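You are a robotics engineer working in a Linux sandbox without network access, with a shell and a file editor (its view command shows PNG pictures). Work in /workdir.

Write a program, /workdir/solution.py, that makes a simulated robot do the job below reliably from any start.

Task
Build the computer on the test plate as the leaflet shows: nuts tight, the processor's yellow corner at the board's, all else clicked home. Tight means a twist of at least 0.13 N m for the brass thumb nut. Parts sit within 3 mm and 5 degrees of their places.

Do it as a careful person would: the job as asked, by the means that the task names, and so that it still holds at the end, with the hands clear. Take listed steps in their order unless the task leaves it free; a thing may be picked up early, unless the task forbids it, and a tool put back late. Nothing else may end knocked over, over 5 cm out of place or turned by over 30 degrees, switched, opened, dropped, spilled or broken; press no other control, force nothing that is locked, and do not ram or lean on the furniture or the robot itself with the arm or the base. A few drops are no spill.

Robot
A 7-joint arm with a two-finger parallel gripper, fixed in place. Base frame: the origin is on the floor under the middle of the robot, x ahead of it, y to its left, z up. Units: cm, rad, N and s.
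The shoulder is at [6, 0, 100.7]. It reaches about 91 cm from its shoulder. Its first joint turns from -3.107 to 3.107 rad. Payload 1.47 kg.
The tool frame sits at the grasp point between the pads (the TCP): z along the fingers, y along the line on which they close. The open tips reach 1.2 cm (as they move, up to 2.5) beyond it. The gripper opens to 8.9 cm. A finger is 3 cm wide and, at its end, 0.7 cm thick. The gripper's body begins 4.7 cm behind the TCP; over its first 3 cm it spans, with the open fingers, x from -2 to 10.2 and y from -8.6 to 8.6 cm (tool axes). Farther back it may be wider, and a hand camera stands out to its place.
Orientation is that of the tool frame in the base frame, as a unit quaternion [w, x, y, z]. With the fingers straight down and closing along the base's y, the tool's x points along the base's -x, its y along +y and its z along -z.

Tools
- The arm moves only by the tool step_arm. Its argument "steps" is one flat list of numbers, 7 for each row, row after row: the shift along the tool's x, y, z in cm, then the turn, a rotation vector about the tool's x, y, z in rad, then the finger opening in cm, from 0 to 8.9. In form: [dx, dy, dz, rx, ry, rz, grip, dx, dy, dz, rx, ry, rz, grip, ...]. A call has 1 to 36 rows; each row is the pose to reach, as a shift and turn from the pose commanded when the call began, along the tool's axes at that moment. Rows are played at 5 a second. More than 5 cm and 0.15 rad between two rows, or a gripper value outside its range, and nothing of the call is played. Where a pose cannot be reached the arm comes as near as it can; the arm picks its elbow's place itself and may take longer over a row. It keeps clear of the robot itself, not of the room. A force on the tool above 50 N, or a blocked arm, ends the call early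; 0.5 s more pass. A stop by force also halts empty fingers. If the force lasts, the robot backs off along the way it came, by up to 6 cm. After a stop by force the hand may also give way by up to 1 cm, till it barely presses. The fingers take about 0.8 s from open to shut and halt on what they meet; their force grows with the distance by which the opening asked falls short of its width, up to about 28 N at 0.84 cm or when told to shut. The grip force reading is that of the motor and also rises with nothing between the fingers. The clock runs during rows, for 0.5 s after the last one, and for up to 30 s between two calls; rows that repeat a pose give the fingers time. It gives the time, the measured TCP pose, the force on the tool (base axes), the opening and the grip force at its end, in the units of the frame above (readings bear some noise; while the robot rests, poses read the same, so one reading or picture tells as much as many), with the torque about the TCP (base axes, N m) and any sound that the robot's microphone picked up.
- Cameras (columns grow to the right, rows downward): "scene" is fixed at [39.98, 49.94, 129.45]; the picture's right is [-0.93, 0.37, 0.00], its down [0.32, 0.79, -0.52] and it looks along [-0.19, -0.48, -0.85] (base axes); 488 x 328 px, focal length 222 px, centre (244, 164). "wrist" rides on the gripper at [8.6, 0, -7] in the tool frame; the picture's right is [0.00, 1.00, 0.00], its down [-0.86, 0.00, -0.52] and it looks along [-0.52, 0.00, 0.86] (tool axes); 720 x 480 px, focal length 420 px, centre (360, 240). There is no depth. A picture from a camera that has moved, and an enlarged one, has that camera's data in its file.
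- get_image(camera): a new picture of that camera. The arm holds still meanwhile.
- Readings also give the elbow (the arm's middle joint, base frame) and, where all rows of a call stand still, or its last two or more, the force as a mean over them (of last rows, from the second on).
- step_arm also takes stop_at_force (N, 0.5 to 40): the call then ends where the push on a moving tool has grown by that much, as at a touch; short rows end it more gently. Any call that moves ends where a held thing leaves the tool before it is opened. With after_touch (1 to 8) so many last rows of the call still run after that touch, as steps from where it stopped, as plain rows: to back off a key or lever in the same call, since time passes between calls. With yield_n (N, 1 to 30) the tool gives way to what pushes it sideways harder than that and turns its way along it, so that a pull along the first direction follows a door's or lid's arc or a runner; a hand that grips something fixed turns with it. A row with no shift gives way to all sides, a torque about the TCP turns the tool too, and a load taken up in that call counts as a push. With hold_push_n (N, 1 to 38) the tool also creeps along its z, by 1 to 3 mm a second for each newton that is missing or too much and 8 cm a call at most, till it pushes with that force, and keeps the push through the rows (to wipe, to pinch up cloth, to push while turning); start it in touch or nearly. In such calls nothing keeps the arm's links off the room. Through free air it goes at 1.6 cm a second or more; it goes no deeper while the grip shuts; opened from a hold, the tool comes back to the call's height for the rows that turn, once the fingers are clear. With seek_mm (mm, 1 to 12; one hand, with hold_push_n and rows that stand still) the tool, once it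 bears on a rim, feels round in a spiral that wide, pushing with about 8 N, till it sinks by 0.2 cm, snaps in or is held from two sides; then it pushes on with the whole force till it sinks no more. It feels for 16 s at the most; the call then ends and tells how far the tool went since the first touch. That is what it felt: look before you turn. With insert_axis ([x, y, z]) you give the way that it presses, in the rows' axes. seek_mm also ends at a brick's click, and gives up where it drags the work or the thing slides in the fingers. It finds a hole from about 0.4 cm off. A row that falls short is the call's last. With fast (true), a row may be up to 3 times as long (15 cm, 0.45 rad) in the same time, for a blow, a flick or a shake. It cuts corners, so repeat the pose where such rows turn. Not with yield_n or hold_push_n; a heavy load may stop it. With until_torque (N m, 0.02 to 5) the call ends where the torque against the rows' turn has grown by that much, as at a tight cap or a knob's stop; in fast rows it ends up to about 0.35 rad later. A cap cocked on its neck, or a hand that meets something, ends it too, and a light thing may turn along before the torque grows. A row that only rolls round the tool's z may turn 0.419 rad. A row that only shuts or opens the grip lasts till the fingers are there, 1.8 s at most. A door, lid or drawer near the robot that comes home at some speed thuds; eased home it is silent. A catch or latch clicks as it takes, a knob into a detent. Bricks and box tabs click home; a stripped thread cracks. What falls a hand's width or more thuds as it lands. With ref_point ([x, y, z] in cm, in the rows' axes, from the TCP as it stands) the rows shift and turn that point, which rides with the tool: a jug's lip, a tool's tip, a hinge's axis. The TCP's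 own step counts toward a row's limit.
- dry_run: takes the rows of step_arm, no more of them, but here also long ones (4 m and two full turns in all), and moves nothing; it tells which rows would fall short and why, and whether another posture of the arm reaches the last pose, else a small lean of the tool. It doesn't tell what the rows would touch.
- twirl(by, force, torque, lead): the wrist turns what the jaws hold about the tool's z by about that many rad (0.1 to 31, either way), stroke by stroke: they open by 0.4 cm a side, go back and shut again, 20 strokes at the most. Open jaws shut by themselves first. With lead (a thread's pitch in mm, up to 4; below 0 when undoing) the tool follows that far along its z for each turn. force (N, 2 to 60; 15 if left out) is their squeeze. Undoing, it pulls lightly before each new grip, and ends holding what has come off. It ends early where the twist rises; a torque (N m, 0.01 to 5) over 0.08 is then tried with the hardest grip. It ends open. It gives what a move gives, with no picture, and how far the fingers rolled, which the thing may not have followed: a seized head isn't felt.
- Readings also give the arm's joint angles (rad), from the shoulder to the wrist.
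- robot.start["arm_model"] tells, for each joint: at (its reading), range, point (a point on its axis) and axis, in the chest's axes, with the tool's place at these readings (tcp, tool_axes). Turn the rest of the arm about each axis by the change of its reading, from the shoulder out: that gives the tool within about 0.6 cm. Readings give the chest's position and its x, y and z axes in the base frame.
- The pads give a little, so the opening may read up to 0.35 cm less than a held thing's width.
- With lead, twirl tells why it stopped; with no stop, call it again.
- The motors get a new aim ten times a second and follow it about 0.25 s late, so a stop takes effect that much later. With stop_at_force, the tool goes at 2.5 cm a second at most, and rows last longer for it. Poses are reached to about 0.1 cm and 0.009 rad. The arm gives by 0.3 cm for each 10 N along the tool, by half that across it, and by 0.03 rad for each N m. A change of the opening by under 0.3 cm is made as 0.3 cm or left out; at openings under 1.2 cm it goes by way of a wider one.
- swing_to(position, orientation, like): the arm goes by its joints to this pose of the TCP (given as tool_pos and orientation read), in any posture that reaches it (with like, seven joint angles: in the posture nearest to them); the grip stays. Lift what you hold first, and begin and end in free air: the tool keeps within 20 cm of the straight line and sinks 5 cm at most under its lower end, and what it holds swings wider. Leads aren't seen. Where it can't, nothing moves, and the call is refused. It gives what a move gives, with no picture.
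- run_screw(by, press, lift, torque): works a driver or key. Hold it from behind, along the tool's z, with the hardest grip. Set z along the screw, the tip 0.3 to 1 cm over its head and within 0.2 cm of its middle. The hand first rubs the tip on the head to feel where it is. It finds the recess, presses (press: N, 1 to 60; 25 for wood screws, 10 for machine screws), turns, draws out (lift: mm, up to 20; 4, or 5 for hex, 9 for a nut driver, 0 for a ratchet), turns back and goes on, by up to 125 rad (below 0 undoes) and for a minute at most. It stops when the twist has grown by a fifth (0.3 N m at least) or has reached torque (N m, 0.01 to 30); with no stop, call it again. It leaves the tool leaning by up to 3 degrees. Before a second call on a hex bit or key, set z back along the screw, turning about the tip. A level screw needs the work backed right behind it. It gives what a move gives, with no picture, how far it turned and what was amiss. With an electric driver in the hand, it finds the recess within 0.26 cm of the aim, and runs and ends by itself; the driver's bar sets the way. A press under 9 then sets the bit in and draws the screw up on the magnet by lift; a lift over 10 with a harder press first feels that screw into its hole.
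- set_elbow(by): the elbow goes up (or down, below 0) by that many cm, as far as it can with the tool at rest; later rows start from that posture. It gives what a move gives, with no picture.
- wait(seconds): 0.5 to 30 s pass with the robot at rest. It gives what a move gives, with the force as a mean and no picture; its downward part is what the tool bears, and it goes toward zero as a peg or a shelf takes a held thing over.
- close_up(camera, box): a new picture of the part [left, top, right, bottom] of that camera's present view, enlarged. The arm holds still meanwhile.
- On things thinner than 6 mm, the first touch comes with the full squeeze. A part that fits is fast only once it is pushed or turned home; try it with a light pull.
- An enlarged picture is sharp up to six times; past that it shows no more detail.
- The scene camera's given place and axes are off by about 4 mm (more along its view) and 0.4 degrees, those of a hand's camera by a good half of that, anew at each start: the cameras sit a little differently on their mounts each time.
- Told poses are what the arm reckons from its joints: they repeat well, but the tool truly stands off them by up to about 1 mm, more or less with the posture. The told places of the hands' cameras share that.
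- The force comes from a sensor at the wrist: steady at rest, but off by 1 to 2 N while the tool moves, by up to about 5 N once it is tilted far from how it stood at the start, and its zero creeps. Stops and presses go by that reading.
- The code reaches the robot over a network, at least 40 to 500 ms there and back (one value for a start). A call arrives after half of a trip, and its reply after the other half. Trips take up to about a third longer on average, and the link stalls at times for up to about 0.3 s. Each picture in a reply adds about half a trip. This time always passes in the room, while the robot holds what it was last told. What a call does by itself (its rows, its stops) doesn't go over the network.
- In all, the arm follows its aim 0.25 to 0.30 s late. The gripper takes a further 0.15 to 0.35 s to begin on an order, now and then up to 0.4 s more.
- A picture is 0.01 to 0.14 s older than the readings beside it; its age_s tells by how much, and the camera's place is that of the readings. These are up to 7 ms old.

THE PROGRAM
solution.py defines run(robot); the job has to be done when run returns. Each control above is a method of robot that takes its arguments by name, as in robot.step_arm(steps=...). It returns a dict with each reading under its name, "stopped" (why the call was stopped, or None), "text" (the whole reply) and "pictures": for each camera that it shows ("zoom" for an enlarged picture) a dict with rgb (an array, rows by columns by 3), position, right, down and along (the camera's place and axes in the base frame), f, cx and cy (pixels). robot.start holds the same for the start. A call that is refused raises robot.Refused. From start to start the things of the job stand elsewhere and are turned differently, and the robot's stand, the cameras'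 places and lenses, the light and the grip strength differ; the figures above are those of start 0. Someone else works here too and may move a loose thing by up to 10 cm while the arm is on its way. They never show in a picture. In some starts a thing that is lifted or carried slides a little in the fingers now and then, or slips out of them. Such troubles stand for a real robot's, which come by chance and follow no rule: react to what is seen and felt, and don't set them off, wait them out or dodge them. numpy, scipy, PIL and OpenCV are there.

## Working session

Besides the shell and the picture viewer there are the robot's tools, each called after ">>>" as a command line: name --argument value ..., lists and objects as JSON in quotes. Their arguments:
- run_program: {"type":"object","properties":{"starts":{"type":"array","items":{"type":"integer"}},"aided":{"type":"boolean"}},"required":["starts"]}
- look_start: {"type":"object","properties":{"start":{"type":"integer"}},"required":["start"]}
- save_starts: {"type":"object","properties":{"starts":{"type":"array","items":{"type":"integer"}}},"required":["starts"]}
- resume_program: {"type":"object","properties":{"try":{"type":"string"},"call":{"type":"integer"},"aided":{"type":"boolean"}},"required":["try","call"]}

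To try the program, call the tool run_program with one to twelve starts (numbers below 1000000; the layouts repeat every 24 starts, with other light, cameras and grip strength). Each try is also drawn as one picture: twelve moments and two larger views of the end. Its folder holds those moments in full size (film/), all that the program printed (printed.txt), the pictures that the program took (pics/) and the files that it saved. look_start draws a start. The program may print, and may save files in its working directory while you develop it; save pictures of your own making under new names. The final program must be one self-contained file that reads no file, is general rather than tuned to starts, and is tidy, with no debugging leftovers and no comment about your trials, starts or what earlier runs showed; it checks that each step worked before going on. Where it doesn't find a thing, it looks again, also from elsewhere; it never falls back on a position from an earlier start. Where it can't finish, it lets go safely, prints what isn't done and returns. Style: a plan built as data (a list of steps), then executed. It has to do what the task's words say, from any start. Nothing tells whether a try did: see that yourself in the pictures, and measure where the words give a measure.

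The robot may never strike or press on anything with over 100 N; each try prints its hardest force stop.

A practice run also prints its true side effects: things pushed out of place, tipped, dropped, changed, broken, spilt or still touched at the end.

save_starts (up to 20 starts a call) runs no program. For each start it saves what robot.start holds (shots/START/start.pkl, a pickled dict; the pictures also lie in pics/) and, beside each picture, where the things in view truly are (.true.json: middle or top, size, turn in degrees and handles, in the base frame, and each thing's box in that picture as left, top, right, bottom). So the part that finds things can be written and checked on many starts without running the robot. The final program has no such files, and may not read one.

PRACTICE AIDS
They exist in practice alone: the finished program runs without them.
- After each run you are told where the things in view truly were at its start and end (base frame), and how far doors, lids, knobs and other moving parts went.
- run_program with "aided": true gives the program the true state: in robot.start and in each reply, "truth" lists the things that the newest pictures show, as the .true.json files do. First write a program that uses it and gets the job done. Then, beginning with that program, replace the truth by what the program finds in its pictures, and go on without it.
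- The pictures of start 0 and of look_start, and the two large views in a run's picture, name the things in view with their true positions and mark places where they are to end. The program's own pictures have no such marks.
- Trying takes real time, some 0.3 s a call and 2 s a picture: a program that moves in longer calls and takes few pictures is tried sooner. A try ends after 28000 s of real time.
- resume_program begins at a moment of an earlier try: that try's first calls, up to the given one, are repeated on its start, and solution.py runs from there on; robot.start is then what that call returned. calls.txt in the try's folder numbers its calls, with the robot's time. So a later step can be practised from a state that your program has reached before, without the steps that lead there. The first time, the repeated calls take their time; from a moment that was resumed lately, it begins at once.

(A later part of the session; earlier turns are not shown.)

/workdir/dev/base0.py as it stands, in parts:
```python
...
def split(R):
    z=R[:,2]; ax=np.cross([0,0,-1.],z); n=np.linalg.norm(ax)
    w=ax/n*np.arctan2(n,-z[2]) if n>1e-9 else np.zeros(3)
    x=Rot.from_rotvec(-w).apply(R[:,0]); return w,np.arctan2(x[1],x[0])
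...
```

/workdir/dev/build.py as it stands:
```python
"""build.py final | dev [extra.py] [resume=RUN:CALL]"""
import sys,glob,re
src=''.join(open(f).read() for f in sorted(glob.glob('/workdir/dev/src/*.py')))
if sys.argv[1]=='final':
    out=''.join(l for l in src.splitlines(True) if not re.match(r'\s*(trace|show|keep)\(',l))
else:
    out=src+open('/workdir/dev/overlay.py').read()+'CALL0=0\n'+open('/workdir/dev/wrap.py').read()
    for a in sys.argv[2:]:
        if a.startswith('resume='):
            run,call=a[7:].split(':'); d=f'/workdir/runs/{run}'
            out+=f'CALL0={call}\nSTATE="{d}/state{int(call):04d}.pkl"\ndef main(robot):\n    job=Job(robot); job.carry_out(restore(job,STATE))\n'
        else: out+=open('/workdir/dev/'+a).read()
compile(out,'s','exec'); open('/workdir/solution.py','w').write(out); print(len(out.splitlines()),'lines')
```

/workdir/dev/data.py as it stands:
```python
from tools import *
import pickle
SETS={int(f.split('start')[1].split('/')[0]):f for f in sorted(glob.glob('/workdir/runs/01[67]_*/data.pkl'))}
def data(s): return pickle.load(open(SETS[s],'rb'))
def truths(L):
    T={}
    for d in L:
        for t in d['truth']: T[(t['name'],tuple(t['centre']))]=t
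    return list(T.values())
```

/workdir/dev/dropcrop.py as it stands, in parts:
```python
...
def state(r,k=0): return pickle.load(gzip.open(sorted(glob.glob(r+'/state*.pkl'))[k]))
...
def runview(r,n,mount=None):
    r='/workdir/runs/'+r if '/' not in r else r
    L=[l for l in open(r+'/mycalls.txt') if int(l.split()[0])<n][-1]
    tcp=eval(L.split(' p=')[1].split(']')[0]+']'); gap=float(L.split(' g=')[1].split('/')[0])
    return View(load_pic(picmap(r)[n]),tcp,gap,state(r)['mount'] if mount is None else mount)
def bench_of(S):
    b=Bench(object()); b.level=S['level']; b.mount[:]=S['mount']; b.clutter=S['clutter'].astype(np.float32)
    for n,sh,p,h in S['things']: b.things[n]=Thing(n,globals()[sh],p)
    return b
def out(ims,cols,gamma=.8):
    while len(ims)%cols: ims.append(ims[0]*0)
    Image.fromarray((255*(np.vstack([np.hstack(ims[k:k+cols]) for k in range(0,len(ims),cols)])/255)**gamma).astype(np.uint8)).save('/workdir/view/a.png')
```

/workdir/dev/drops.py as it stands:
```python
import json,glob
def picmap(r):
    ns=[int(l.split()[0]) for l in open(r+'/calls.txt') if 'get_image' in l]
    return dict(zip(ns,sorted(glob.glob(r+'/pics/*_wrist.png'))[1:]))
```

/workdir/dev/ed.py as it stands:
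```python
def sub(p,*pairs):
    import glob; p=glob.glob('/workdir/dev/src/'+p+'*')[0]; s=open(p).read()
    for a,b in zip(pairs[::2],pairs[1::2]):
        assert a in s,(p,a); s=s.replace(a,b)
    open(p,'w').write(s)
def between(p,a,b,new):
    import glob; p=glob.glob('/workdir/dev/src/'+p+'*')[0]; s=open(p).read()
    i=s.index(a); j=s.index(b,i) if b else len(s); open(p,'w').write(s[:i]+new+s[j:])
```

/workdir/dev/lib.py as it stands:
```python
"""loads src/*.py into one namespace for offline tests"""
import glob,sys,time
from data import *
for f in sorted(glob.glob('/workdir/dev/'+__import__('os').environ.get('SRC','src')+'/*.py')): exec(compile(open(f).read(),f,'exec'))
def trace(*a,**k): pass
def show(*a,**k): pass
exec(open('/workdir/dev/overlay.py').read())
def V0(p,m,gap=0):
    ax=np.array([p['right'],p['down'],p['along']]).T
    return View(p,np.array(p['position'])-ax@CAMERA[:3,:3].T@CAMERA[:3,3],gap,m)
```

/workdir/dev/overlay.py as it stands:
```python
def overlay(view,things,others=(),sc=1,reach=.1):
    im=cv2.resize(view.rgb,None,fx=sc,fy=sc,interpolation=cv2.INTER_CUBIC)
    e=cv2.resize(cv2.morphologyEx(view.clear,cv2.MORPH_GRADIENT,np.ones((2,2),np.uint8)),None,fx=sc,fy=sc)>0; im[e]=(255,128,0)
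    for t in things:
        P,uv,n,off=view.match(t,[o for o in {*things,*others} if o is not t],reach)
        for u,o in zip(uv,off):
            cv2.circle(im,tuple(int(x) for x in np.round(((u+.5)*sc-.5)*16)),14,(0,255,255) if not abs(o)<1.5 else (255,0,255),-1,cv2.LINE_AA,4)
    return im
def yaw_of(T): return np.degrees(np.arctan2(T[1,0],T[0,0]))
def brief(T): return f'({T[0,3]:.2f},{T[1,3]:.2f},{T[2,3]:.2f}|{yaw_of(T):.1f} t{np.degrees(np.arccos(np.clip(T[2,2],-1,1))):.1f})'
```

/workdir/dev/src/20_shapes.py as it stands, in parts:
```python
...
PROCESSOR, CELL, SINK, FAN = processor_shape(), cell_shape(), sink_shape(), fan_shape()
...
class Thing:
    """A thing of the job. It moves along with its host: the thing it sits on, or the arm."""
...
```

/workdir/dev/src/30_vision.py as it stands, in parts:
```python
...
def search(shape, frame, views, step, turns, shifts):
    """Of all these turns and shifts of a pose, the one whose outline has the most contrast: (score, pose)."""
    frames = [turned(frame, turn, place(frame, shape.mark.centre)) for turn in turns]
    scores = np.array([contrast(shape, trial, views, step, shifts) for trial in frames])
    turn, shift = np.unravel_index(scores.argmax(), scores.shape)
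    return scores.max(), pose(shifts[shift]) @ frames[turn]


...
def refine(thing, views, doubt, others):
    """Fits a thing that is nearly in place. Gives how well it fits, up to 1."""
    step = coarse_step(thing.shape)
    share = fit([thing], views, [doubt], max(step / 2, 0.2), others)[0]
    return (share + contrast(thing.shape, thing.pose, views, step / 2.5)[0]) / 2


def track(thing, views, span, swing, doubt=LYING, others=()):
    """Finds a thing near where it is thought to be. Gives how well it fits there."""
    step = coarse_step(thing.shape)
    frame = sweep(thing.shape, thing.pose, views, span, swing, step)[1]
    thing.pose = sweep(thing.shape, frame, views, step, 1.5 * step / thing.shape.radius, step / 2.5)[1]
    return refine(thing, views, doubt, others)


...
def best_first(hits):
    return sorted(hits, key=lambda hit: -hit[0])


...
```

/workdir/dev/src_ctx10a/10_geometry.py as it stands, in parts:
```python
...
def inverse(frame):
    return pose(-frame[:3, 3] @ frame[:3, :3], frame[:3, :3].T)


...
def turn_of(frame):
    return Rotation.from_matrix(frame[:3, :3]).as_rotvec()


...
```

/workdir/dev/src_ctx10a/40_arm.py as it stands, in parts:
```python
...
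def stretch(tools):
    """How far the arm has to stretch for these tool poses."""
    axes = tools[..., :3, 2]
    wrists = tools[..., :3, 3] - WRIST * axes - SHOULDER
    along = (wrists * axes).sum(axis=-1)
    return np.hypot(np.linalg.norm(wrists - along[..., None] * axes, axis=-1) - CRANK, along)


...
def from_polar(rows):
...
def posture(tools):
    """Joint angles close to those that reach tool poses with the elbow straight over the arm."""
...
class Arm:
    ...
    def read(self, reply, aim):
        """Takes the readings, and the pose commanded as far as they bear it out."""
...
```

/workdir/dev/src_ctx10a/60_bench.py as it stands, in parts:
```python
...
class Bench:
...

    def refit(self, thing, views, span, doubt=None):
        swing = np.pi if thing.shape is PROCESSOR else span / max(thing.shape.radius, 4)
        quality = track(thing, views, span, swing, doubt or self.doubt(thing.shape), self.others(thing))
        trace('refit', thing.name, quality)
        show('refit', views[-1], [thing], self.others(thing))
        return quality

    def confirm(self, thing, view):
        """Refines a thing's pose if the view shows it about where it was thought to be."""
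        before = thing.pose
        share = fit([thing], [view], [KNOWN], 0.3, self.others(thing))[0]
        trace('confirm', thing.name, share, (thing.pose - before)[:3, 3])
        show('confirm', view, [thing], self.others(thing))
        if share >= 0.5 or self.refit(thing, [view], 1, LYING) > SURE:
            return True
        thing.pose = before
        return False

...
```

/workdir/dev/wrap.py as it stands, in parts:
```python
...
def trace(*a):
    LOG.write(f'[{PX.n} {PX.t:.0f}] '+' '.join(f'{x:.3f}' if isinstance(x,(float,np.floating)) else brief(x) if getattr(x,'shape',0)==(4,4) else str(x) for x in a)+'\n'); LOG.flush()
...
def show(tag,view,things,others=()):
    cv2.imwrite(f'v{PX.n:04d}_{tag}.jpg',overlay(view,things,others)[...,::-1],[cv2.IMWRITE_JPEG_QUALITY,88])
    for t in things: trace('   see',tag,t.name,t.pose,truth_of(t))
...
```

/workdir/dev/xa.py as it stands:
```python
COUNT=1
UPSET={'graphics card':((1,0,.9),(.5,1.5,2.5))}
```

```bash
cd /workdir/dev; cat > t_card3.py <<'E'
from dropcrop import *
import re
ims=[]
for r in sorted(glob.glob('/workdir/runs/03[167]_*')):
    try: S=state(r,13)
    except IndexError: continue
    L=open(r+'/log.txt').read()
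    n=re.findall(r'\[(\d+) \d+\] refit graphics card',L)[:2]; o=''
    for k in n:
        b=bench_of(S); t=b.things['graphics card']; p0=t.pose; v=runview(r,int(k),S['mount']); q=b.refit(t,[v],1.2); d=inverse(p0)@t.pose
        o+=' | %.2f %5.2f %5.2f %5.1f'%(q,d[0,3],d[1,3],np.degrees(turn_of(d)[2]))
        if q<.7: ims.append(overlay(v,[t],[]))
    print(r[-11:],o)
if ims: out(ims[:4],2)
E
SRC=src_ctx10a python3 t_card3.py > /tmp/a.txt; python3 t_card3.py > /tmp/b.txt; paste /tmp/a.txt /tmp/b.txt | sed 's/\t[^ ]*/   NEW/'
```

```text
/031_start1  | 0.84 -0.02  0.07  -0.3   NEW  | 0.88 -0.02  0.07  -0.3
/031_start2  | 0.79  0.10 -0.03   0.0 | 0.80  0.14 -0.05  -0.1   NEW  | 0.85  0.10 -0.03   0.0 | 0.85  0.14 -0.04  -0.2
/031_start5  | 0.77  0.01  0.05   0.1 | 0.83  0.02  0.11   0.0   NEW  | 0.82  0.01  0.05   0.0 | 0.85  0.02  0.11   0.0
/031_start6  | 0.76  0.03  0.00   0.0 | 0.85  0.01 -0.03   0.0   NEW  | 0.89  0.03  0.00   0.0 | 0.85  0.01 -0.03   0.0
/031_start7  | 0.78  0.10 -0.01  -0.2 | 0.73  0.10  0.05   0.1   NEW  | 0.80  0.11 -0.01  -0.2 | 0.72  0.10  0.06   0.0
/031_start8  | 0.19  1.55 -0.53   7.3 | 0.08  1.40  0.92   0.4   NEW  | 0.04  1.48  1.05  -0.3 | 0.10  1.35  0.93  -0.5
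/031_start9  | 0.67  0.22 -0.03  -0.0 | 0.74  0.22  0.01   0.1   NEW  | 0.76  0.22 -0.03  -0.0 | 0.76  0.22  0.00   0.1
036_start11  | 0.78  0.01  0.03  -0.1 | 0.83  0.02  0.11   0.0   NEW  | 0.85  0.01  0.03  -0.0 | 0.84  0.03  0.12   0.0
036_start13  | 0.71  0.26  0.03  -0.1 | 0.77  0.22  0.08  -0.1   NEW  | 0.87  0.26  0.03  -0.1 | 0.84  0.22  0.07  -0.1
036_start14  | 0.76  0.14 -0.02  -0.0 | 0.82  0.12 -0.01   0.2   NEW  | 0.86  0.15 -0.02  -0.0 | 0.64  0.11 -0.46   0.1
036_start15  | 0.01  0.71  0.59  18.3 | 0.38  0.51 -1.44   2.1   NEW  | 0.01 -0.83  0.54  -2.5 | 0.21  1.23 -0.62 -10.5
036_start16  | 0.76  0.06 -0.00  -0.2 | 0.83  0.01  0.01  -0.3   NEW  | 0.91  0.06 -0.00  -0.1 | 0.89  0.01  0.01  -0.3
036_start17  | 0.77 -0.01  0.02  -0.2 | 0.86  0.05  0.01   0.0   NEW  | 0.87 -0.01  0.01  -0.2 | 0.85  0.05  0.02   0.0
036_start20  | 0.75  0.07  0.00  -0.1 | 0.88  0.05  0.03   0.0   NEW  | 0.86  0.07 -0.00  -0.1 | 0.89  0.05  0.03   0.0
/037_start1  | 0.85 -0.01  0.06  -0.2 | 0.75 -0.02  0.06   0.1   NEW  | 0.88 -0.00  0.06  -0.2 | 0.80 -0.03  0.06   0.1
037_start12  | 0.20  1.47  1.07  12.7 | 0.17 -0.56 -2.72  25.8   NEW  | 0.33  1.51  1.25  -1.9 | 0.23 -0.56 -2.72  25.8
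037_start15  | 0.71  0.05  0.01  -0.0 | 0.70  0.07 -0.43  -0.1   NEW  | 0.76  0.06  0.01   0.1 | 0.65  0.08 -0.43  -0.1
037_start21  | 0.12  0.46 -0.31   2.2 | 0.05 -1.53 -0.20  18.0   NEW  | 0.14  0.43 -0.49   5.9 | 0.05 -0.84 -0.69  19.3
037_start22  | 0.73  0.05  0.01  -0.1 | 0.84  0.03  0.04   0.0   NEW  | 0.81  0.06  0.01  -0.1 | 0.84  0.03  0.04   0.0
037_start23  | 0.77  0.09 -0.00  -0.0 | 0.85  0.08 -0.00  -0.1   NEW  | 0.91  0.10 -0.00  -0.0 | 0.91  0.08 -0.01  -0.1
```

View /workdir/view/a.png

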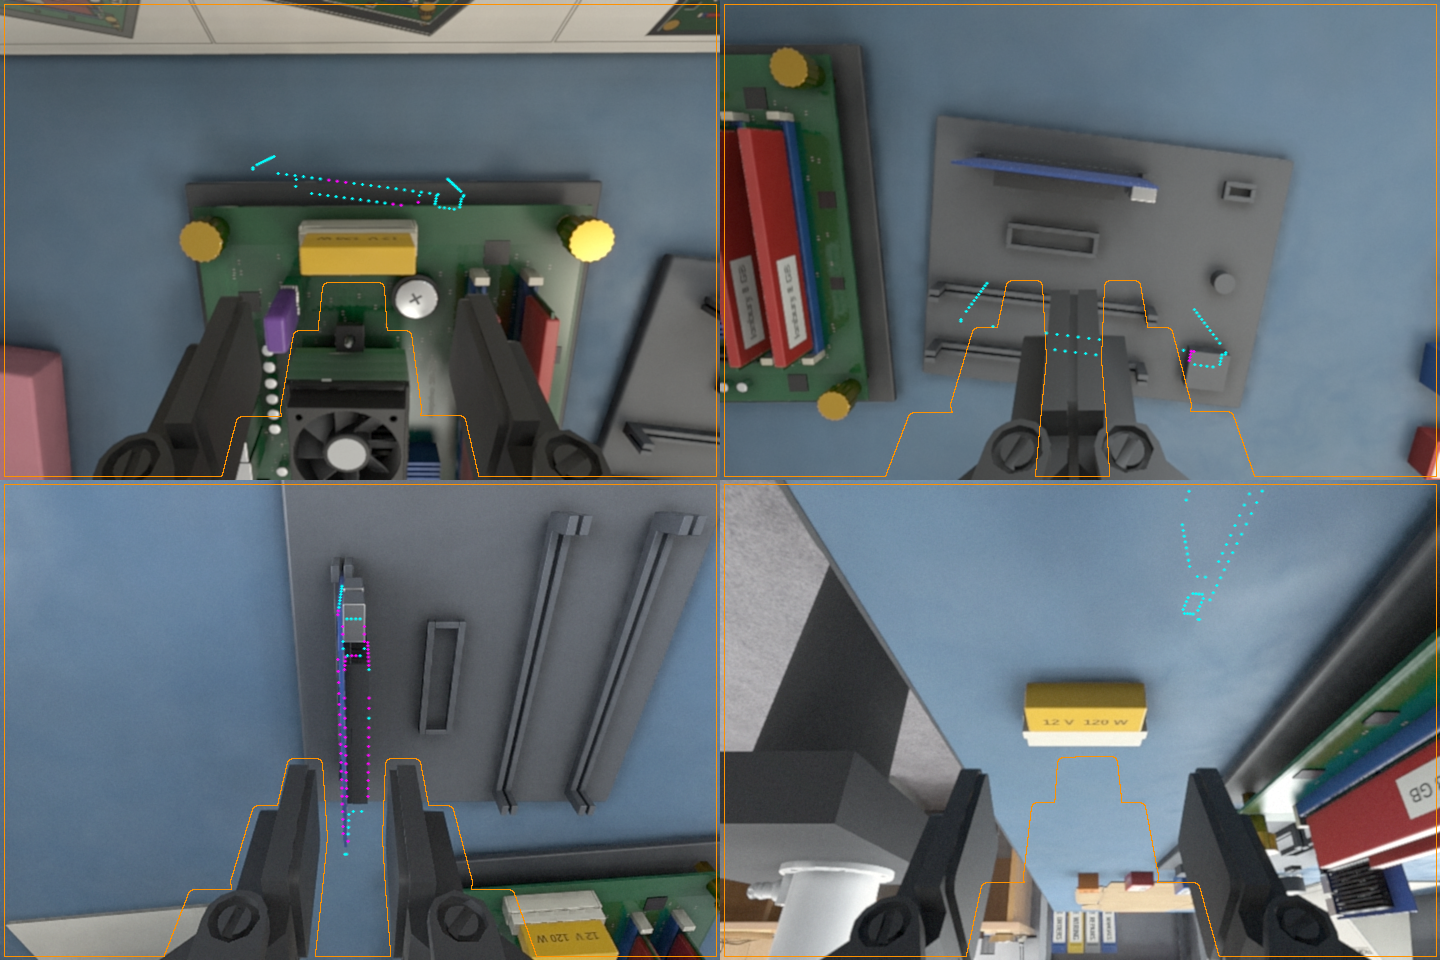

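```bash
cd /workdir/dev; python3 - <<'E'
from ed import *
between('60','    def refit(self','    def confirm(','''    def refit(self, thing, views, span, doubt=None):
        """Fits a thing where it was thought to be, and near there; gives how well the better of the two fits."""
        doubt, others, unmoved = doubt or self.doubt(thing.shape), self.others(thing), Thing("", thing.shape, thing.pose)
        swing = np.pi if thing.shape is PROCESSOR else span / max(thing.shape.radius, 4)
        quality, thing.pose = best_first([(refine(unmoved, views, doubt, others), unmoved.pose),
                                          (track(thing, views, span, swing, doubt, others), thing.pose)])[0]
        trace('refit', thing.name, quality)
        show('refit', views[-1], [thing], self.others(thing))
        return quality

''')
s=open('drops.py').read().replace("sorted(glob.glob(r+'/pics/*_wrist.png'))","sorted(glob.glob(r+'/pics/*_wrist.png'),key=lambda f:int(f.split('/')[-1].split('_')[0]))")
open('drops.py','w').write(s)
E
python3 t_card3.py
```

```text
/031_start1  | 0.88 -0.02  0.07  -0.3
/031_start2  | 0.85  0.10 -0.03   0.0 | 0.85  0.14 -0.04  -0.2
/031_start5  | 0.82  0.01  0.05   0.0 | 0.85  0.02  0.11   0.0
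/031_start6  | 0.89  0.03  0.00   0.0 | 0.85  0.01 -0.03   0.0
/031_start7  | 0.80  0.11 -0.01  -0.2 | 0.72  0.10  0.06   0.0
/031_start8  | 0.81  0.10  0.07   0.1 | 0.79  0.08  0.07   0.2
/031_start9  | 0.76  0.22 -0.03  -0.0 | 0.76  0.22  0.00   0.1
036_start11  | 0.85  0.01  0.03  -0.0 | 0.84  0.03  0.12   0.0
036_start13  | 0.87  0.26  0.03  -0.1 | 0.84  0.22  0.07  -0.1
036_start14  | 0.86  0.15 -0.02  -0.0 | 0.81  0.11 -0.01   0.2
036_start15  | 0.76  0.04  0.05  -0.0 | 0.80  0.06  0.03  -0.1
036_start16  | 0.91  0.06 -0.00  -0.1 | 0.89  0.01  0.01  -0.3
036_start17  | 0.87 -0.01  0.01  -0.2 | 0.85  0.05  0.02   0.0
036_start20  | 0.86  0.07 -0.00  -0.1 | 0.89  0.05  0.03   0.0
/037_start1  | 0.88 -0.00  0.06  -0.2 | 0.80 -0.03  0.06   0.1
037_start12  | 0.89  0.12  0.00   0.0 | 0.86  0.07  0.07   0.1
037_start15  | 0.76  0.06  0.01   0.1 | 0.77  0.07  0.00  -0.1
037_start21  | 0.81  0.05  0.04  -0.3 | 0.84  0.05  0.05   0.0
037_start22  | 0.81  0.06  0.01  -0.1 | 0.84  0.03  0.04   0.0
037_start23  | 0.91  0.10 -0.00  -0.0 | 0.91  0.08 -0.01  -0.1
```

```bash
cd /workdir/dev; python3 build.py dev resume=037_start15:812 x_upset.py xa.py
```

```text
1990 lines
```

>>> resume_program --try "037_start15" --call 812 --aided true

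```text
start 15: the program ran to its end; ended at 1846 s after 183 calls; force stops 0; side effects: none; picture: runs/050_start15/film.png
truly, at the start (base frame, cm): test plate middle [54.6, 40.3, 75.5], turned -90.0 degrees; motherboard middle [53.4, 71.6, 78.1], turned -111.0 degrees; processor middle [48.0, 6.4, 76.0], turned -92.0 degrees; brass thumb nut middle [39.6, 36.0, 75.0], turned -151.0 degrees; coin cell middle [54.0, 6.2, 76.0], turned -92.0 degrees; heat sink middle [32.8, 18.8, 75.5], turned -64.0 degrees; processor fan middle [35.1, 5.4, 74.7], turned -78.0 degrees; red memory module middle [47.7, 17.4, 76.4], turned -92.0 degrees; red memory module middle [51.7, 17.3, 76.4], turned -92.0 degrees; yellow power module middle [75.4, 25.8, 74.6], turned -21.0 degrees; purple licence dongle middle [59.7, 6.0, 76.9], turned -92.0 degrees; blue graphics card middle [59.6, 17.0, 77.7], turned 178.0 degrees; parts holder middle [53.8, 14.0, 75.3], turned -92.0 degrees; sensor pack middle [50.5, -4.7, 75.1], turned -88.0 degrees; fuse pack middle [43.8, -4.7, 74.9], turned -94.0 degrees; bulb pack middle [57.2, -4.7, 75.0], turned -92.0 degrees
truly, at the end (base frame, cm): test plate middle [54.6, 40.2, 75.5], turned -90.0 degrees; motherboard middle [54.5, 40.2, 77.6], turned -90.0 degrees; brass thumb nut middle [63.0, 49.8, 77.2], turned -87.0 degrees; brass thumb nut middle [46.2, 30.7, 77.2], turned -64.0 degrees; brass thumb nut middle [46.0, 49.7, 77.2], turned -18.0 degrees; brass thumb nut middle [63.2, 30.8, 77.2], turned -23.0 degrees; heat sink middle [56.5, 39.7, 78.5], turned -90.0 degrees; processor fan middle [56.5, 39.7, 80.5], turned -90.0 degrees; red memory module middle [47.7, 40.1, 78.0], turned -90.0 degrees; red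 memory module middle [51.4, 40.3, 77.7], turned -89.0 degrees; yellow power module middle [56.1, 31.0, 78.2], turned -89.0 degrees; purple licence dongle middle [59.4, 34.0, 78.7], turned -89.0 degrees; blue graphics card middle [55.7, 47.0, 79.3], turned -90.0 degrees; leaflet middle [80.9, 53.4, 87.3], turned -82.0 degrees; board rest middle [53.4, 71.6, 75.2], turned -111.0 degrees; parts holder middle [53.8, 14.0, 75.3], turned -92.0 degrees
truly, parts that move: spares box inner wall turns from 90 (shut) to 0 (open) degrees: 0 at the start, 0 to 0 on the way, 0 at the end; spares box left front ear turns from 90 (shut) to 0 (open) degrees: -0 at the start, -0 to -0 on the way, -0 at the end; spares box front wall turns from 90 (shut) to 0 (open) degrees: -0 at the start, -0 to -0 on the way, -0 at the end
graphics card [([35.9, 37.2, 74.5], 90)]
end 1845.6
```

```bash
cd /workdir/runs; d=$(ls -d 050*); cut -c1-200 $d/log.txt | tail -70
```

```text
[820 1526] refit graphics card 0.789
[820 1526]    see refit graphics card (60.06,16.97,74.81|177.9 t0.0)  true-est=[ 0.06  0.01 -0.01] yaw=178.0 tilt=1
[824 1533] grip 0.990 1.000 [0.01 0.02 0.02] [ 0.06 -0.39  0.99]
[825 1535] lift False [-0.4 -0.3 -0.4]
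[826 1538] REFUSED
[833 1556] UPSET graphics card (36.00,38.00,74.57|90.0 t48.0)
[851 1585] refit graphics card 0.414
[851 1585]    see refit graphics card (36.36,39.09,74.57|86.4 t48.0)  true-est=[-0.34 -0.02 -2.32] yaw=-102.0 tilt=90
[851 1585] LOST graphics card
[871 1614] scrutinised [(0.78, '(36.16,40.14,74.06|70.1 t90.0)'), (0.76, '(36.16,40.14,74.07|92.1 t90.0)'), (0.75, '(36.16,40.14,74.04|65.6 t90.0)')]
[871 1614]    see found  (36.16,40.14,74.06|70.1 t90.0) 
[872 1614]    see FOUND graphics card (36.16,40.14,74.06|70.1 t90.0)  true-est=[-0.01 -0.05  0.01] yaw=-102.0 tilt=90
[872 1614] plan graphics card to 49 cost 0.471 0.081 ahead 14.976 direct inf
[872 1614] move [47.28  0.89 76.56 -0.    0.    2.17] [62.8   0.69 83.66  0.    0.    0.9 ] 3.800 False 0.000 False
[875 1629] refit graphics card 0.877
[875 1629]    see refit graphics card (36.10,40.16,74.08|147.3 t90.0)  true-est=[ 0.05 -0.07  0.  ] yaw=-102.0 tilt=90
[879 1636] grip 3.810 3.800 [ 0.08 -0.05 -0.01] [-0.38 -0.3   0.75]
[880 1638] lift False [-0.6 -0.3 -0.3]
[892 1658] refit graphics card 0.805
[892 1658]    see refit graphics card (58.12,39.79,81.16|-14.4 t89.9)  true-est=[-0.02 -0.05  0.12] yaw=172.0 tilt=90
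[892 1658] plan graphics card to 0 cost 9.525 0.950 ahead 0.000 direct 10.475
[892 1658] move [60.14  0.72 81.59 -0.83 -1.33  1.01] [68.27  0.76 83.28 -0.09 -0.1  -0.75] 1.000 True 0.000 False
[896 1669] refit graphics card 0.684
[896 1669]    see refit graphics card (58.23,39.81,81.16|-6.7 t89.9)  true-est=[-0.13 -0.07  0.11] yaw=172.0 tilt=90
[902 1680]    see under graphics card (58.23,39.81,81.16|-6.7 t89.9)  true-est=[-0.13 -0.07  0.11] yaw=172.0 tilt=90
[902 1680] under stopped in row 15: the force on the tool changed by as much as was asked; the commanded pose now lies on the row's line, as far along as the tool got -0.345
[905 1684] shut 1.160 [ 0.34 -0.98  4.22]
[906 1686] grip 0.990 1.000 [0. 0. 0.] [-0.2 -1.  -0.5]
[907 1688] lift False [-0.2 -0.4 -0.5]
[908 1692] REFUSED
[920 1711] confirm motherboard 0.885 [ 0.   -0.07  0.02]
[920 1711]    see confirm motherboard (54.55,40.16,76.30|-89.5 t0.1)  true-est=[-0.05  0.04 -0.11] yaw=-90.0 tilt=0
[920 1711] held graphics card 1.439 [0.02 0.01 0.48] [ 0.61 -6.97  4.48] 0.950 [1.34 1.42 1.44 1.4  1.34 1.16]
[920 1711]    see hover graphics card (55.74,47.47,78.63|-89.6 t0.3)  true-est=[-0.25 -0.04  0.07] yaw=-89.0 tilt=4
[922 1712] held graphics card 1.462 [0.02 0.01 0.47] [ 0.82 -9.16  5.  ] 0.950 [1.31 1.41 1.46 1.42 1.34 1.28]
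[922 1712]    see hover graphics card (55.64,47.36,78.01|-89.6 t0.4)  true-est=[-0.26 -0.03  0.09] yaw=-89.0 tilt=4
[922 1712] confirm motherboard 0.872 [-0.01 -0.01  0.01]
[922 1712]    see confirm motherboard (54.54,40.16,76.31|-89.5 t0.1)  true-est=[-0.04  0.04 -0.12] yaw=-90.0 tilt=0
[925 1718] lowered True [-0.07 -0.01  0.02] [-0.18  0.97  0.61]
[926 1722] pushed True [-6.9 -5.  20.1] 0
[928 1724] eased [-2.1 -1.6 12.6]
[929 1741] seek None [ 1.05 -2.71  7.71]
[931 1743] eased [ 3.3 -4.3  6.4]
[931 1743] after seek [-0.17  0.09 -0.15] 0
[932 1747]    ! ['heard: snap']
[932 1747] pushed True [ -8.5 -16.9  28.3] 1
[934 1750] eased [ 0.4 -9.  17.6]
[936 1754] TROUBLE graphics card the arm was stopped on its way: it fell short
[937 1754]    see trouble graphics card (55.82,47.42,76.21|-89.8 t1.0)  true-est=[-0.07 -0.02  0.19] yaw=-90.0 tilt=0
[943 1761] refit motherboard 0.718
[943 1761]    see refit motherboard (54.44,40.14,76.31|-89.4 t0.1)  true-est=[ 0.06  0.06 -0.12] yaw=-90.0 tilt=0
[943 1761] LOST graphics card
[968 1803] scrutinised [(0.87, '(55.64,47.40,76.38|-89.5 t0.1)'), (0.83, '(55.64,47.40,76.37|-89.5 t0.0)'), (0.81, '(55.63,47.41,76.46|-89.5 t0.1)')]
[968 1803]    see found  (55.64,47.40,76.38|-89.5 t0.1) 
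[969 1803]    see FOUND graphics card (55.64,47.40,76.38|-89.5 t0.1)  true-est=[0.06 0.02 0.02] yaw=-90.0 tilt=0
[969 1803] plan graphics card to 0 cost 0.071 0.072 ahead 0.000 direct 0.143
[969 1803] move [68.34  0.76 82.57  0.   -0.   -0.75] [68.27  0.76 82.73  0.    0.   -0.75] 1.000 True 0.000 True
[974 1816] refit graphics card 0.866
[974 1816]    see refit graphics card (55.62,47.40,76.38|-89.5 t0.1)  true-est=[0.07 0.03 0.02] yaw=-90.0 tilt=0
[978 1823] grip 0.950 1.000 [ 0.01 -0.04  0.02] [-0.05  0.66  0.58]
[979 1824] lift True [-0.4  0.6  0.6]
[987 1839] pushed True [-8.3 -8.8 20.3] 1
[989 1842] eased [-3.7 -4.5 13.2]
[993 1846] confirm motherboard 0.863 [ 0.09  0.11 -0.  ]
[993 1846]    see confirm motherboard (54.53,40.25,76.31|-89.4 t0.1)  true-est=[-0.04 -0.05 -0.11] yaw=-90.0 tilt=0
[993 1846] refit graphics card 0.732
[993 1846]    see refit graphics card (55.66,47.47,76.54|-89.4 t0.1)  true-est=[ 0.03 -0.04 -0.14] yaw=-90.0 tilt=0
[993 1846] SEATED graphics card 0.732 [-0.01  0.    0.  ] [ 0. -0.  0.] 1
[993 1846] STATE 993 14
[993 1846] END cpu 52.010 pics 31 MB 362
```

```bash
cd /workdir/runs; awk '($1>=923 && $1<=940) || ($1>=976 && $1<=991)' 050_start15/mycalls.txt | sed "s/the commanded pose now lies.*//" | cut -c1-330; cd ../dev; python3 - <<'E'
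from lib import *
for row in ([68.27,.76,83.28,-.09,-.1,-.75],[68.27,.76,85.8,-.09,-.1,-.75],[68.34,.76,82.57,0,0,-.75]):
    T=from_polar(np.array([row]))[0]; print(stretch(T),posture(T))
E
```

```text
923 1714.0 step_arm n=3 {'stop_at_force': 4} p=[55.36, 47.01, 84.61] F=[-0.3, -0.2, -0.3] T=[0.0, -0.02, -0.02] g=0.95/28.3 q=[ 0.81  0.78 -0.04  1.29 -0.1   0.97  0.83] []
924 1717.0 step_arm n=19 {'stop_at_force': 3} p=[55.39, 47.03, 83.8] F=[-0.9, -0.1, 1.5] T=[0.03, -0.13, -0.02] g=0.95/28.1 q=[ 0.81  0.79 -0.04  1.3  -0.1   0.95  0.83] ["stopped in row 11: the force on the tool changed by as much as was asked; 
925 1718.0 step_arm n=2 {} p=[55.34, 47.01, 83.79] F=[-0.18, 0.97, 0.61] T=[0.09, -0.14, -0.04] g=0.95/27.9 q=[ 0.81  0.78 -0.04  1.31 -0.1   0.94  0.83] []
926 1721.9 step_arm n=16 {'stop_at_force': 33} p=[55.6, 47.11, 83.66] F=[-6.9, -5.0, 20.1] T=[-0.28, -0.32, -0.08] g=0.95/28.1 q=[ 0.82  0.79 -0.04  1.31 -0.11  0.93  0.84] []
927 1723.0 step_arm n=2 {} p=[55.6, 47.11, 83.66] F=[-6.87, -5.11, 20.13] T=[-0.26, -0.33, -0.07] g=0.95/28.1 q=[ 0.82  0.79 -0.04  1.31 -0.11  0.93  0.84] []
928 1724.3 step_arm n=3 {} p=[55.6, 47.08, 83.66] F=[-2.1, -1.6, 12.6] T=[-0.03, -0.39, -0.05] g=0.95/28.0 q=[ 0.82  0.78 -0.04  1.32 -0.11  0.92  0.84] []
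929 1741.2 step_arm n=8 {'hold_push_n': 33, 'seek_mm': 3, 'insert_axis': [-0.16947286782917614, 0.005129719046308574, 0.9855215030897401]} p=[55.35, 47.24, 83.62] F=[1.05, -2.71, 7.71] T=[-0.32, -0.2, -0.23] g=0.95/27.7 q=[ 0.83  0.8  -0.04  1.29 -0.12  0.96  0.84] ['the tool went since the first touch: [-0.24, 0.16, -0.06]']
930 1742.2 step_arm n=2 {} p=[55.36, 47.25, 83.62] F=[1.7, -6.09, 9.12] T=[-0.3, -0.23, -0.23] g=0.99/28.0 q=[ 0.83  0.8  -0.04  1.29 -0.12  0.96  0.84] []
931 1743.3 step_arm n=2 {} p=[55.34, 47.25, 83.62] F=[3.3, -4.3, 6.4] T=[-0.26, -0.3, 0.05] g=0.95/27.6 q=[ 0.83  0.8  -0.04  1.29 -0.12  0.95  0.85] []
932 1747.2 step_arm n=16 {'stop_at_force': 33} p=[55.43, 47.17, 83.5] F=[-8.5, -16.9, 28.3] T=[-0.35, 0.03, 0.02] g=0.95/27.9 q=[ 0.83  0.8  -0.04  1.29 -0.11  0.95  0.85] ['heard: snap']
933 1748.3 step_arm n=2 {} p=[55.43, 47.17, 83.5] F=[-8.36, -16.83, 28.25] T=[-0.35, 0.04, 0.02] g=0.95/27.4 q=[ 0.83  0.8  -0.04  1.29 -0.12  0.95  0.85] []
934 1749.8 step_arm n=4 {} p=[55.37, 47.03, 83.48] F=[0.4, -9.0, 17.6] T=[-0.05, -0.1, -0.02] g=0.95/27.3 q=[ 0.83  0.79 -0.04  1.32 -0.11  0.93  0.85] []
935 1751.9 step_arm n=2 {} p=[55.39, 47.05, 83.43] F=[-0.59, -0.94, 0.89] T=[0.06, -0.01, -0.01] g=2.01/0.0 q=[ 0.82  0.79 -0.04  1.32 -0.12  0.93  0.85] []
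936 1753.5 step_arm n=5 {} p=[54.68, 47.47, 83.97] F=[-0.5, -0.4, 0.4] T=[0.03, -0.06, -0.03] g=2.01/0.1 q=[ 0.83  0.78 -0.03  1.31 -0.11  0.96  0.84] []
938 1754.9 step_arm n=2 {} p=[54.69, 47.47, 83.98] F=[-0.29, -0.47, 0.55] T=[0.07, -0.01, -0.02] g=2.01/0.1 q=[ 0.83  0.78 -0.03  1.31 -0.11  0.96  0.84] []
939 1756.8 step_arm n=6 {'stop_at_force': 7} p=[54.71, 47.46, 86.52] F=[0.1, -0.8, 0.6] T=[0.09, 0.03, -0.01] g=2.01/0.1 q=[ 0.83  0.75 -0.03  1.28 -0.11  1.01  0.84] []
940 1758.3 step_arm n=3 {} p=[53.28, 46.15, 89.09] F=[-0.6, -0.3, 0.7] T=[0.01, -0.07, -0.03] g=0.0/22.2 q=[ 0.76  0.64  0.02  1.39 -0.01  1.01  0.76] []
976 1818.4 step_arm n=1 {} p=[55.64, 46.96, 84.63] F=[-0.2, -0.05, 0.36] T=[-0.01, -0.01, -0.01] g=2.01/0.1 q=[ 0.79  0.89 -0.06  1.06  0.05  1.19  0.72] []
977 1820.7 step_arm n=8 {'stop_at_force': 4} p=[55.64, 46.94, 82.55] F=[-0.5, -0.3, 0.6] T=[0.02, -0.07, -0.01] g=2.01/0.2 q=[ 0.79  0.91 -0.06  1.09  0.05  1.14  0.72] []
978 1822.6 step_arm n=2 {} p=[55.63, 47.01, 82.55] F=[-0.05, 0.66, 0.58] T=[0.04, -0.06, -0.02] g=0.95/27.6 q=[ 0.79  0.91 -0.06  1.09  0.05  1.14  0.72] []
979 1824.0 step_arm n=6 {'stop_at_force': 7} p=[55.63, 47.01, 82.55] F=[-0.4, 0.6, 0.6] T=[0.01, -0.03, -0.03] g=0.95/28.0 q=[ 0.79  0.92 -0.06  1.09  0.05  1.14  0.73] ["stopped in row 4: the force on the tool changed by as much as was asked; 
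980 1825.1 step_arm n=2 {} p=[55.63, 47.01, 82.55] F=[-0.49, 0.14, 0.59] T=[0.02, -0.04, -0.04] g=0.95/27.2 q=[ 0.79  0.92 -0.06  1.09  0.05  1.14  0.73] []
981 1826.6 step_arm n=2 {} p=[55.62, 47.01, 82.55] F=[-0.31, -0.17, 0.62] T=[0.02, -0.07, -0.01] g=2.01/0.0 q=[ 0.79  0.92 -0.06  1.09  0.05  1.14  0.73] []
982 1828.3 step_arm n=5 {} p=[55.64, 47.03, 84.93] F=[-0.2, -0.4, 1.0] T=[0.03, -0.01, -0.02] g=2.01/0.0 q=[ 0.79  0.89 -0.06  1.06  0.05  1.19  0.73] []
983 1831.4 step_arm n=10 {} p=[55.93, 47.64, 86.81] F=[-0.4, -0.8, 0.7] T=[0.08, -0.05, -0.02] g=0.0/22.6 q=[ 0.71  0.83  0.08  1.13 -0.07  1.11  0.  ] []
984 1832.3 step_arm n=1 {} p=[55.92, 47.65, 86.83] F=[-0.4, -0.78, 0.67] T=[0.1, -0.02, -0.02] g=0.0/22.3 q=[ 0.71  0.83  0.08  1.13 -0.07  1.11  0.  ] []
985 1833.6 step_arm n=3 {} p=[55.89, 47.65, 85.26] F=[0.1, 0.1, 0.5] T=[-0.04, 0.02, -0.02] g=0.0/23.1 q=[ 0.71  0.84  0.08  1.15 -0.07  1.08  0.01] []
986 1835.6 step_arm n=15 {'stop_at_force': 3} p=[55.93, 47.69, 84.69] F=[-0.1, -0.9, 1.8] T=[0.08, 0.03, -0.01] g=0.0/22.8 q=[ 0.71  0.85  0.08  1.16 -0.07  1.07  0.01] ["stopped in row 7: the force on the tool changed by as much as was asked; 
987 1839.3 step_arm n=15 {'stop_at_force': 33} p=[55.94, 47.7, 84.64] F=[-8.3, -8.8, 20.3] T=[-0.18, 0.29, 0.0] g=0.0/21.8 q=[ 0.71  0.85  0.08  1.16 -0.07  1.07  0.01] []
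988 1840.4 step_arm n=2 {} p=[55.94, 47.7, 84.64] F=[-8.2, -8.85, 20.36] T=[-0.16, 0.3, 0.0] g=0.0/22.3 q=[ 0.71  0.85  0.08  1.16 -0.07  1.07  0.01] []
989 1841.7 step_arm n=3 {} p=[55.94, 47.7, 84.65] F=[-3.7, -4.5, 13.2] T=[-0.03, 0.21, 0.0] g=0.0/21.4 q=[ 0.71  0.85  0.08  1.16 -0.07  1.06  0.01] []
990 1843.0 step_arm n=3 {} p=[55.84, 47.56, 85.09] F=[-0.4, -0.5, 0.7] T=[0.06, -0.05, -0.02] g=0.0/22.4 q=[ 0.71  0.84  0.08  1.17 -0.07  1.07  0.01] []
991 1844.7 step_arm n=4 {} p=[55.63, 47.46, 89.15] F=[-0.6, -0.2, 0.4] T=[0.01, -0.07, -0.03] g=5.0/0.0 q=[ 0.71  0.79  0.09  1.13 -0.07  1.16  0.01] []
58.62200344723216 [0.794 0.764 0.    1.333 0.    0.944 0.784]
58.94598870167182 [0.794 0.734 0.    1.311 0.    0.997 0.784]
61.0921443395139 [0.76  0.866 0.    1.149 0.    1.126 0.75 ]
```

```bash
cd /workdir/runs; python3 - <<'E'
import re,glob,numpy as np
np.set_printoptions(precision=1,suppress=True,linewidth=200)
n=0;rows=[]
for d in sorted(glob.glob('03[167]*')):
    L=open(d+'/mycalls.txt').read().splitlines()
    for i,l in enumerate(L):
        if "'stop_at_force': 33" in l:
            g=lambda l,k:np.array(eval(l.split(' '+k+'=')[1].split(']')[0]+']'))
            p0,p=g(L[i-1],'p'),g(l,'p'); F=g(l,'F'); st='stopped' in l; n+=1
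            rows.append((st,'snap' in l,np.hypot(p[0]-6,p[1]),F[2],np.hypot(*F[:2]),(p0-p)[2],d,l.split()[0],re.search(r' g=(\S+)/',l)[1],re.search(r'n=(\d+)',l)[1]))
print(n,'stopped',sum(r[0] for r in rows),'snap',sum(r[1] for r in rows))
for r in sorted(rows,key=lambda r:r[2]):
    if not r[0] or not r[1]: print(r[0],r[1],np.array(r[2:6]),*r[6:])
E
```

```text
74 stopped 3 snap 66
False True [48.3 29.3 14.5  0.2] 036_start17 413 0.0 15
False True [50.4 28.1 15.1  0.3] 036_start17 527 0.64 16
True False [52.6  2.5  2.9 -0. ] 037_start12 1003 0.0 15
False True [52.7 26.2 14.   0.2] 036_start11 443 0.0 15
False True [54.3 28.8 18.   0.2] 036_start17 496 5.0 16
False True [54.5 24.  12.1  0.5] 036_start17 465 5.6 16
False True [54.8 24.6 13.7  0.2] 036_start14 416 0.0 15
False True [55.3 24.9 13.7  0.2] 037_start12 609 0.0 15
False True [55.4 25.6 13.7  0.2] 031_start5 481 0.0 15
False True [56.  24.3 10.7  0.2] 031_start6 471 0.0 15
False True [56.6 25.2 13.6  0.2] 036_start16 463 0.0 15
False True [57.9 25.  15.2  0.4] 036_start15 613 0.65 16
False True [58.3 25.7 14.7  0.1] 036_start15 471 0.0 15
False True [58.4 26.1 15.4  0.2] 036_start11 502 4.99 16
False True [58.4 23.  13.5  0.3] 036_start11 472 5.61 16
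False True [58.5 24.6 13.5  0.2] 037_start15 471 0.0 15
False True [58.6 24.3 13.1  0.2] 036_start20 496 0.0 15
False True [59.1 26.2 15.2  0.1] 036_start17 751 0.97 16
False True [59.5 25.2 14.   0.1] 037_start23 837 0.96 16
False True [59.6 24.5 12.7  0.2] 037_start22 496 0.0 15
False True [59.7 23.6 14.9  0.3] 036_start15 584 0.65 16
False True [59.8 25.  16.8  0.3] 037_start15 559 0.65 16
False True [59.9 23.4 14.2  0.3] 036_start14 445 5.6 16
False False [60.2 22.6 11.7  0.2] 036_start14 474 4.99 16
False True [60.2 23.9 14.2  0.2] 031_start7 604 0.0 15
False True [60.3 25.6 15.3  0.2] 037_start12 669 5.0 16
False True [60.4 23.5 13.7  0.3] 037_start12 638 5.59 16
False False [60.8 19.6  5.   0.2] 031_start8 880 0.0 15
False True [60.9 25.7 14.8  0.2] 036_start16 522 5.0 16
False False [60.9 26.2 14.8  0. ] 037_start22 639 0.0 15
False True [60.9 22.9 12.2  0.3] 036_start16 492 5.6 16
False False [61.  14.7  2.1  0.3] 031_start8 872 0.0 15
False True [61.5 15.4  7.8  0.5] 031_start7 812 0.0 15
False True [62.1 24.4 14.9  0.1] 036_start11 685 0.96 16
False True [62.3 22.8 13.2  0.2] 036_start13 515 0.0 15
False True [62.5 24.4 15.8  0.2] 037_start23 624 4.99 16
False True [62.5 23.2 14.   0.2] 037_start23 593 5.6 16
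False True [62.5 23.7 13.1  0.1] 036_start14 688 0.96 16
False True [63.  19.6  9.3  0.2] 031_start9 505 0.0 15
False True [63.4 21.9 11.2  0.1] 037_start1 578 0.0 15
False True [63.5 22.1 11.9  0.2] 031_start1 587 0.0 15
False True [63.7 23.7 12.7  0.2] 036_start13 573 5.0 16
False True [63.7 22.9 13.5  0.2] 036_start13 543 5.6 16
False True [64.1 25.  14.8  0.1] 036_start16 581 0.6 16
False True [64.3 23.4 14.   0.3] 036_start15 524 5.61 16
False True [64.3 22.8 14.1  0.2] 036_start15 554 5.0 16
False True [64.4 23.8 14.2  0.2] 037_start15 529 5.0 16
False True [64.5 23.  12.7  0.2] 037_start15 500 5.61 16
False False [65.  25.1 15.9  0. ] 036_start20 555 5.0 16
False True [65.  22.9 14.5  0.3] 036_start20 525 5.6 16
False True [65.5 22.5 13.1  0.2] 037_start22 526 5.59 16
False False [65.5 24.6 16.1  0.2] 037_start22 556 4.99 16
False True [66.9 20.5 10.   0.2] 031_start2 535 0.0 15
False True [67.4 19.4 10.3  0.2] 037_start21 762 0.0 15
False True [67.7 22.4 12.6  0.2] 037_start1 638 4.99 16
False True [67.7 22.1 14.2  0.2] 037_start1 607 5.61 16
False True [68.1 21.8 13.   0.1] 036_start16 738 0.96 16
False True [68.4 18.2  9.6  0.2] 037_start23 564 0.0 15
False True [68.4 22.3 13.7  0.1] 036_start15 987 0.95 16
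False True [68.4 23.1 14.   0.1] 037_start15 835 0.95 16
False True [69.5 21.8 12.3  0.1] 037_start22 860 0.96 16
False True [69.5 18.1 11.4  0.3] 036_start13 790 0.96 16
False True [69.5 18.9 11.   0.2] 031_start7 854 0.0 15
False True [69.9 21.6 13.2  0.1] 037_start1 668 0.59 16
False True [70.3 21.8 12.5  0.1] 036_start20 743 0.95 16
False True [70.3 21.2 12.7  0.1] 036_start13 633 0.6 16
False True [70.8 22.2 14.7  0.2] 037_start1 699 0.65 16
False True [72.4 20.8 14.9  0.2] 037_start21 820 4.99 16
False False [72.7 19.9 13.3  0.2] 037_start21 790 5.6 16
False True [73.  18.   9.2  0.2] 031_start8 575 0.0 15
False True [74.2 19.1 14.2  0.1] 037_start21 1007 0.96 16
False True [74.4 18.3  3.8  0.2] 037_start1 853 0.99 16
```

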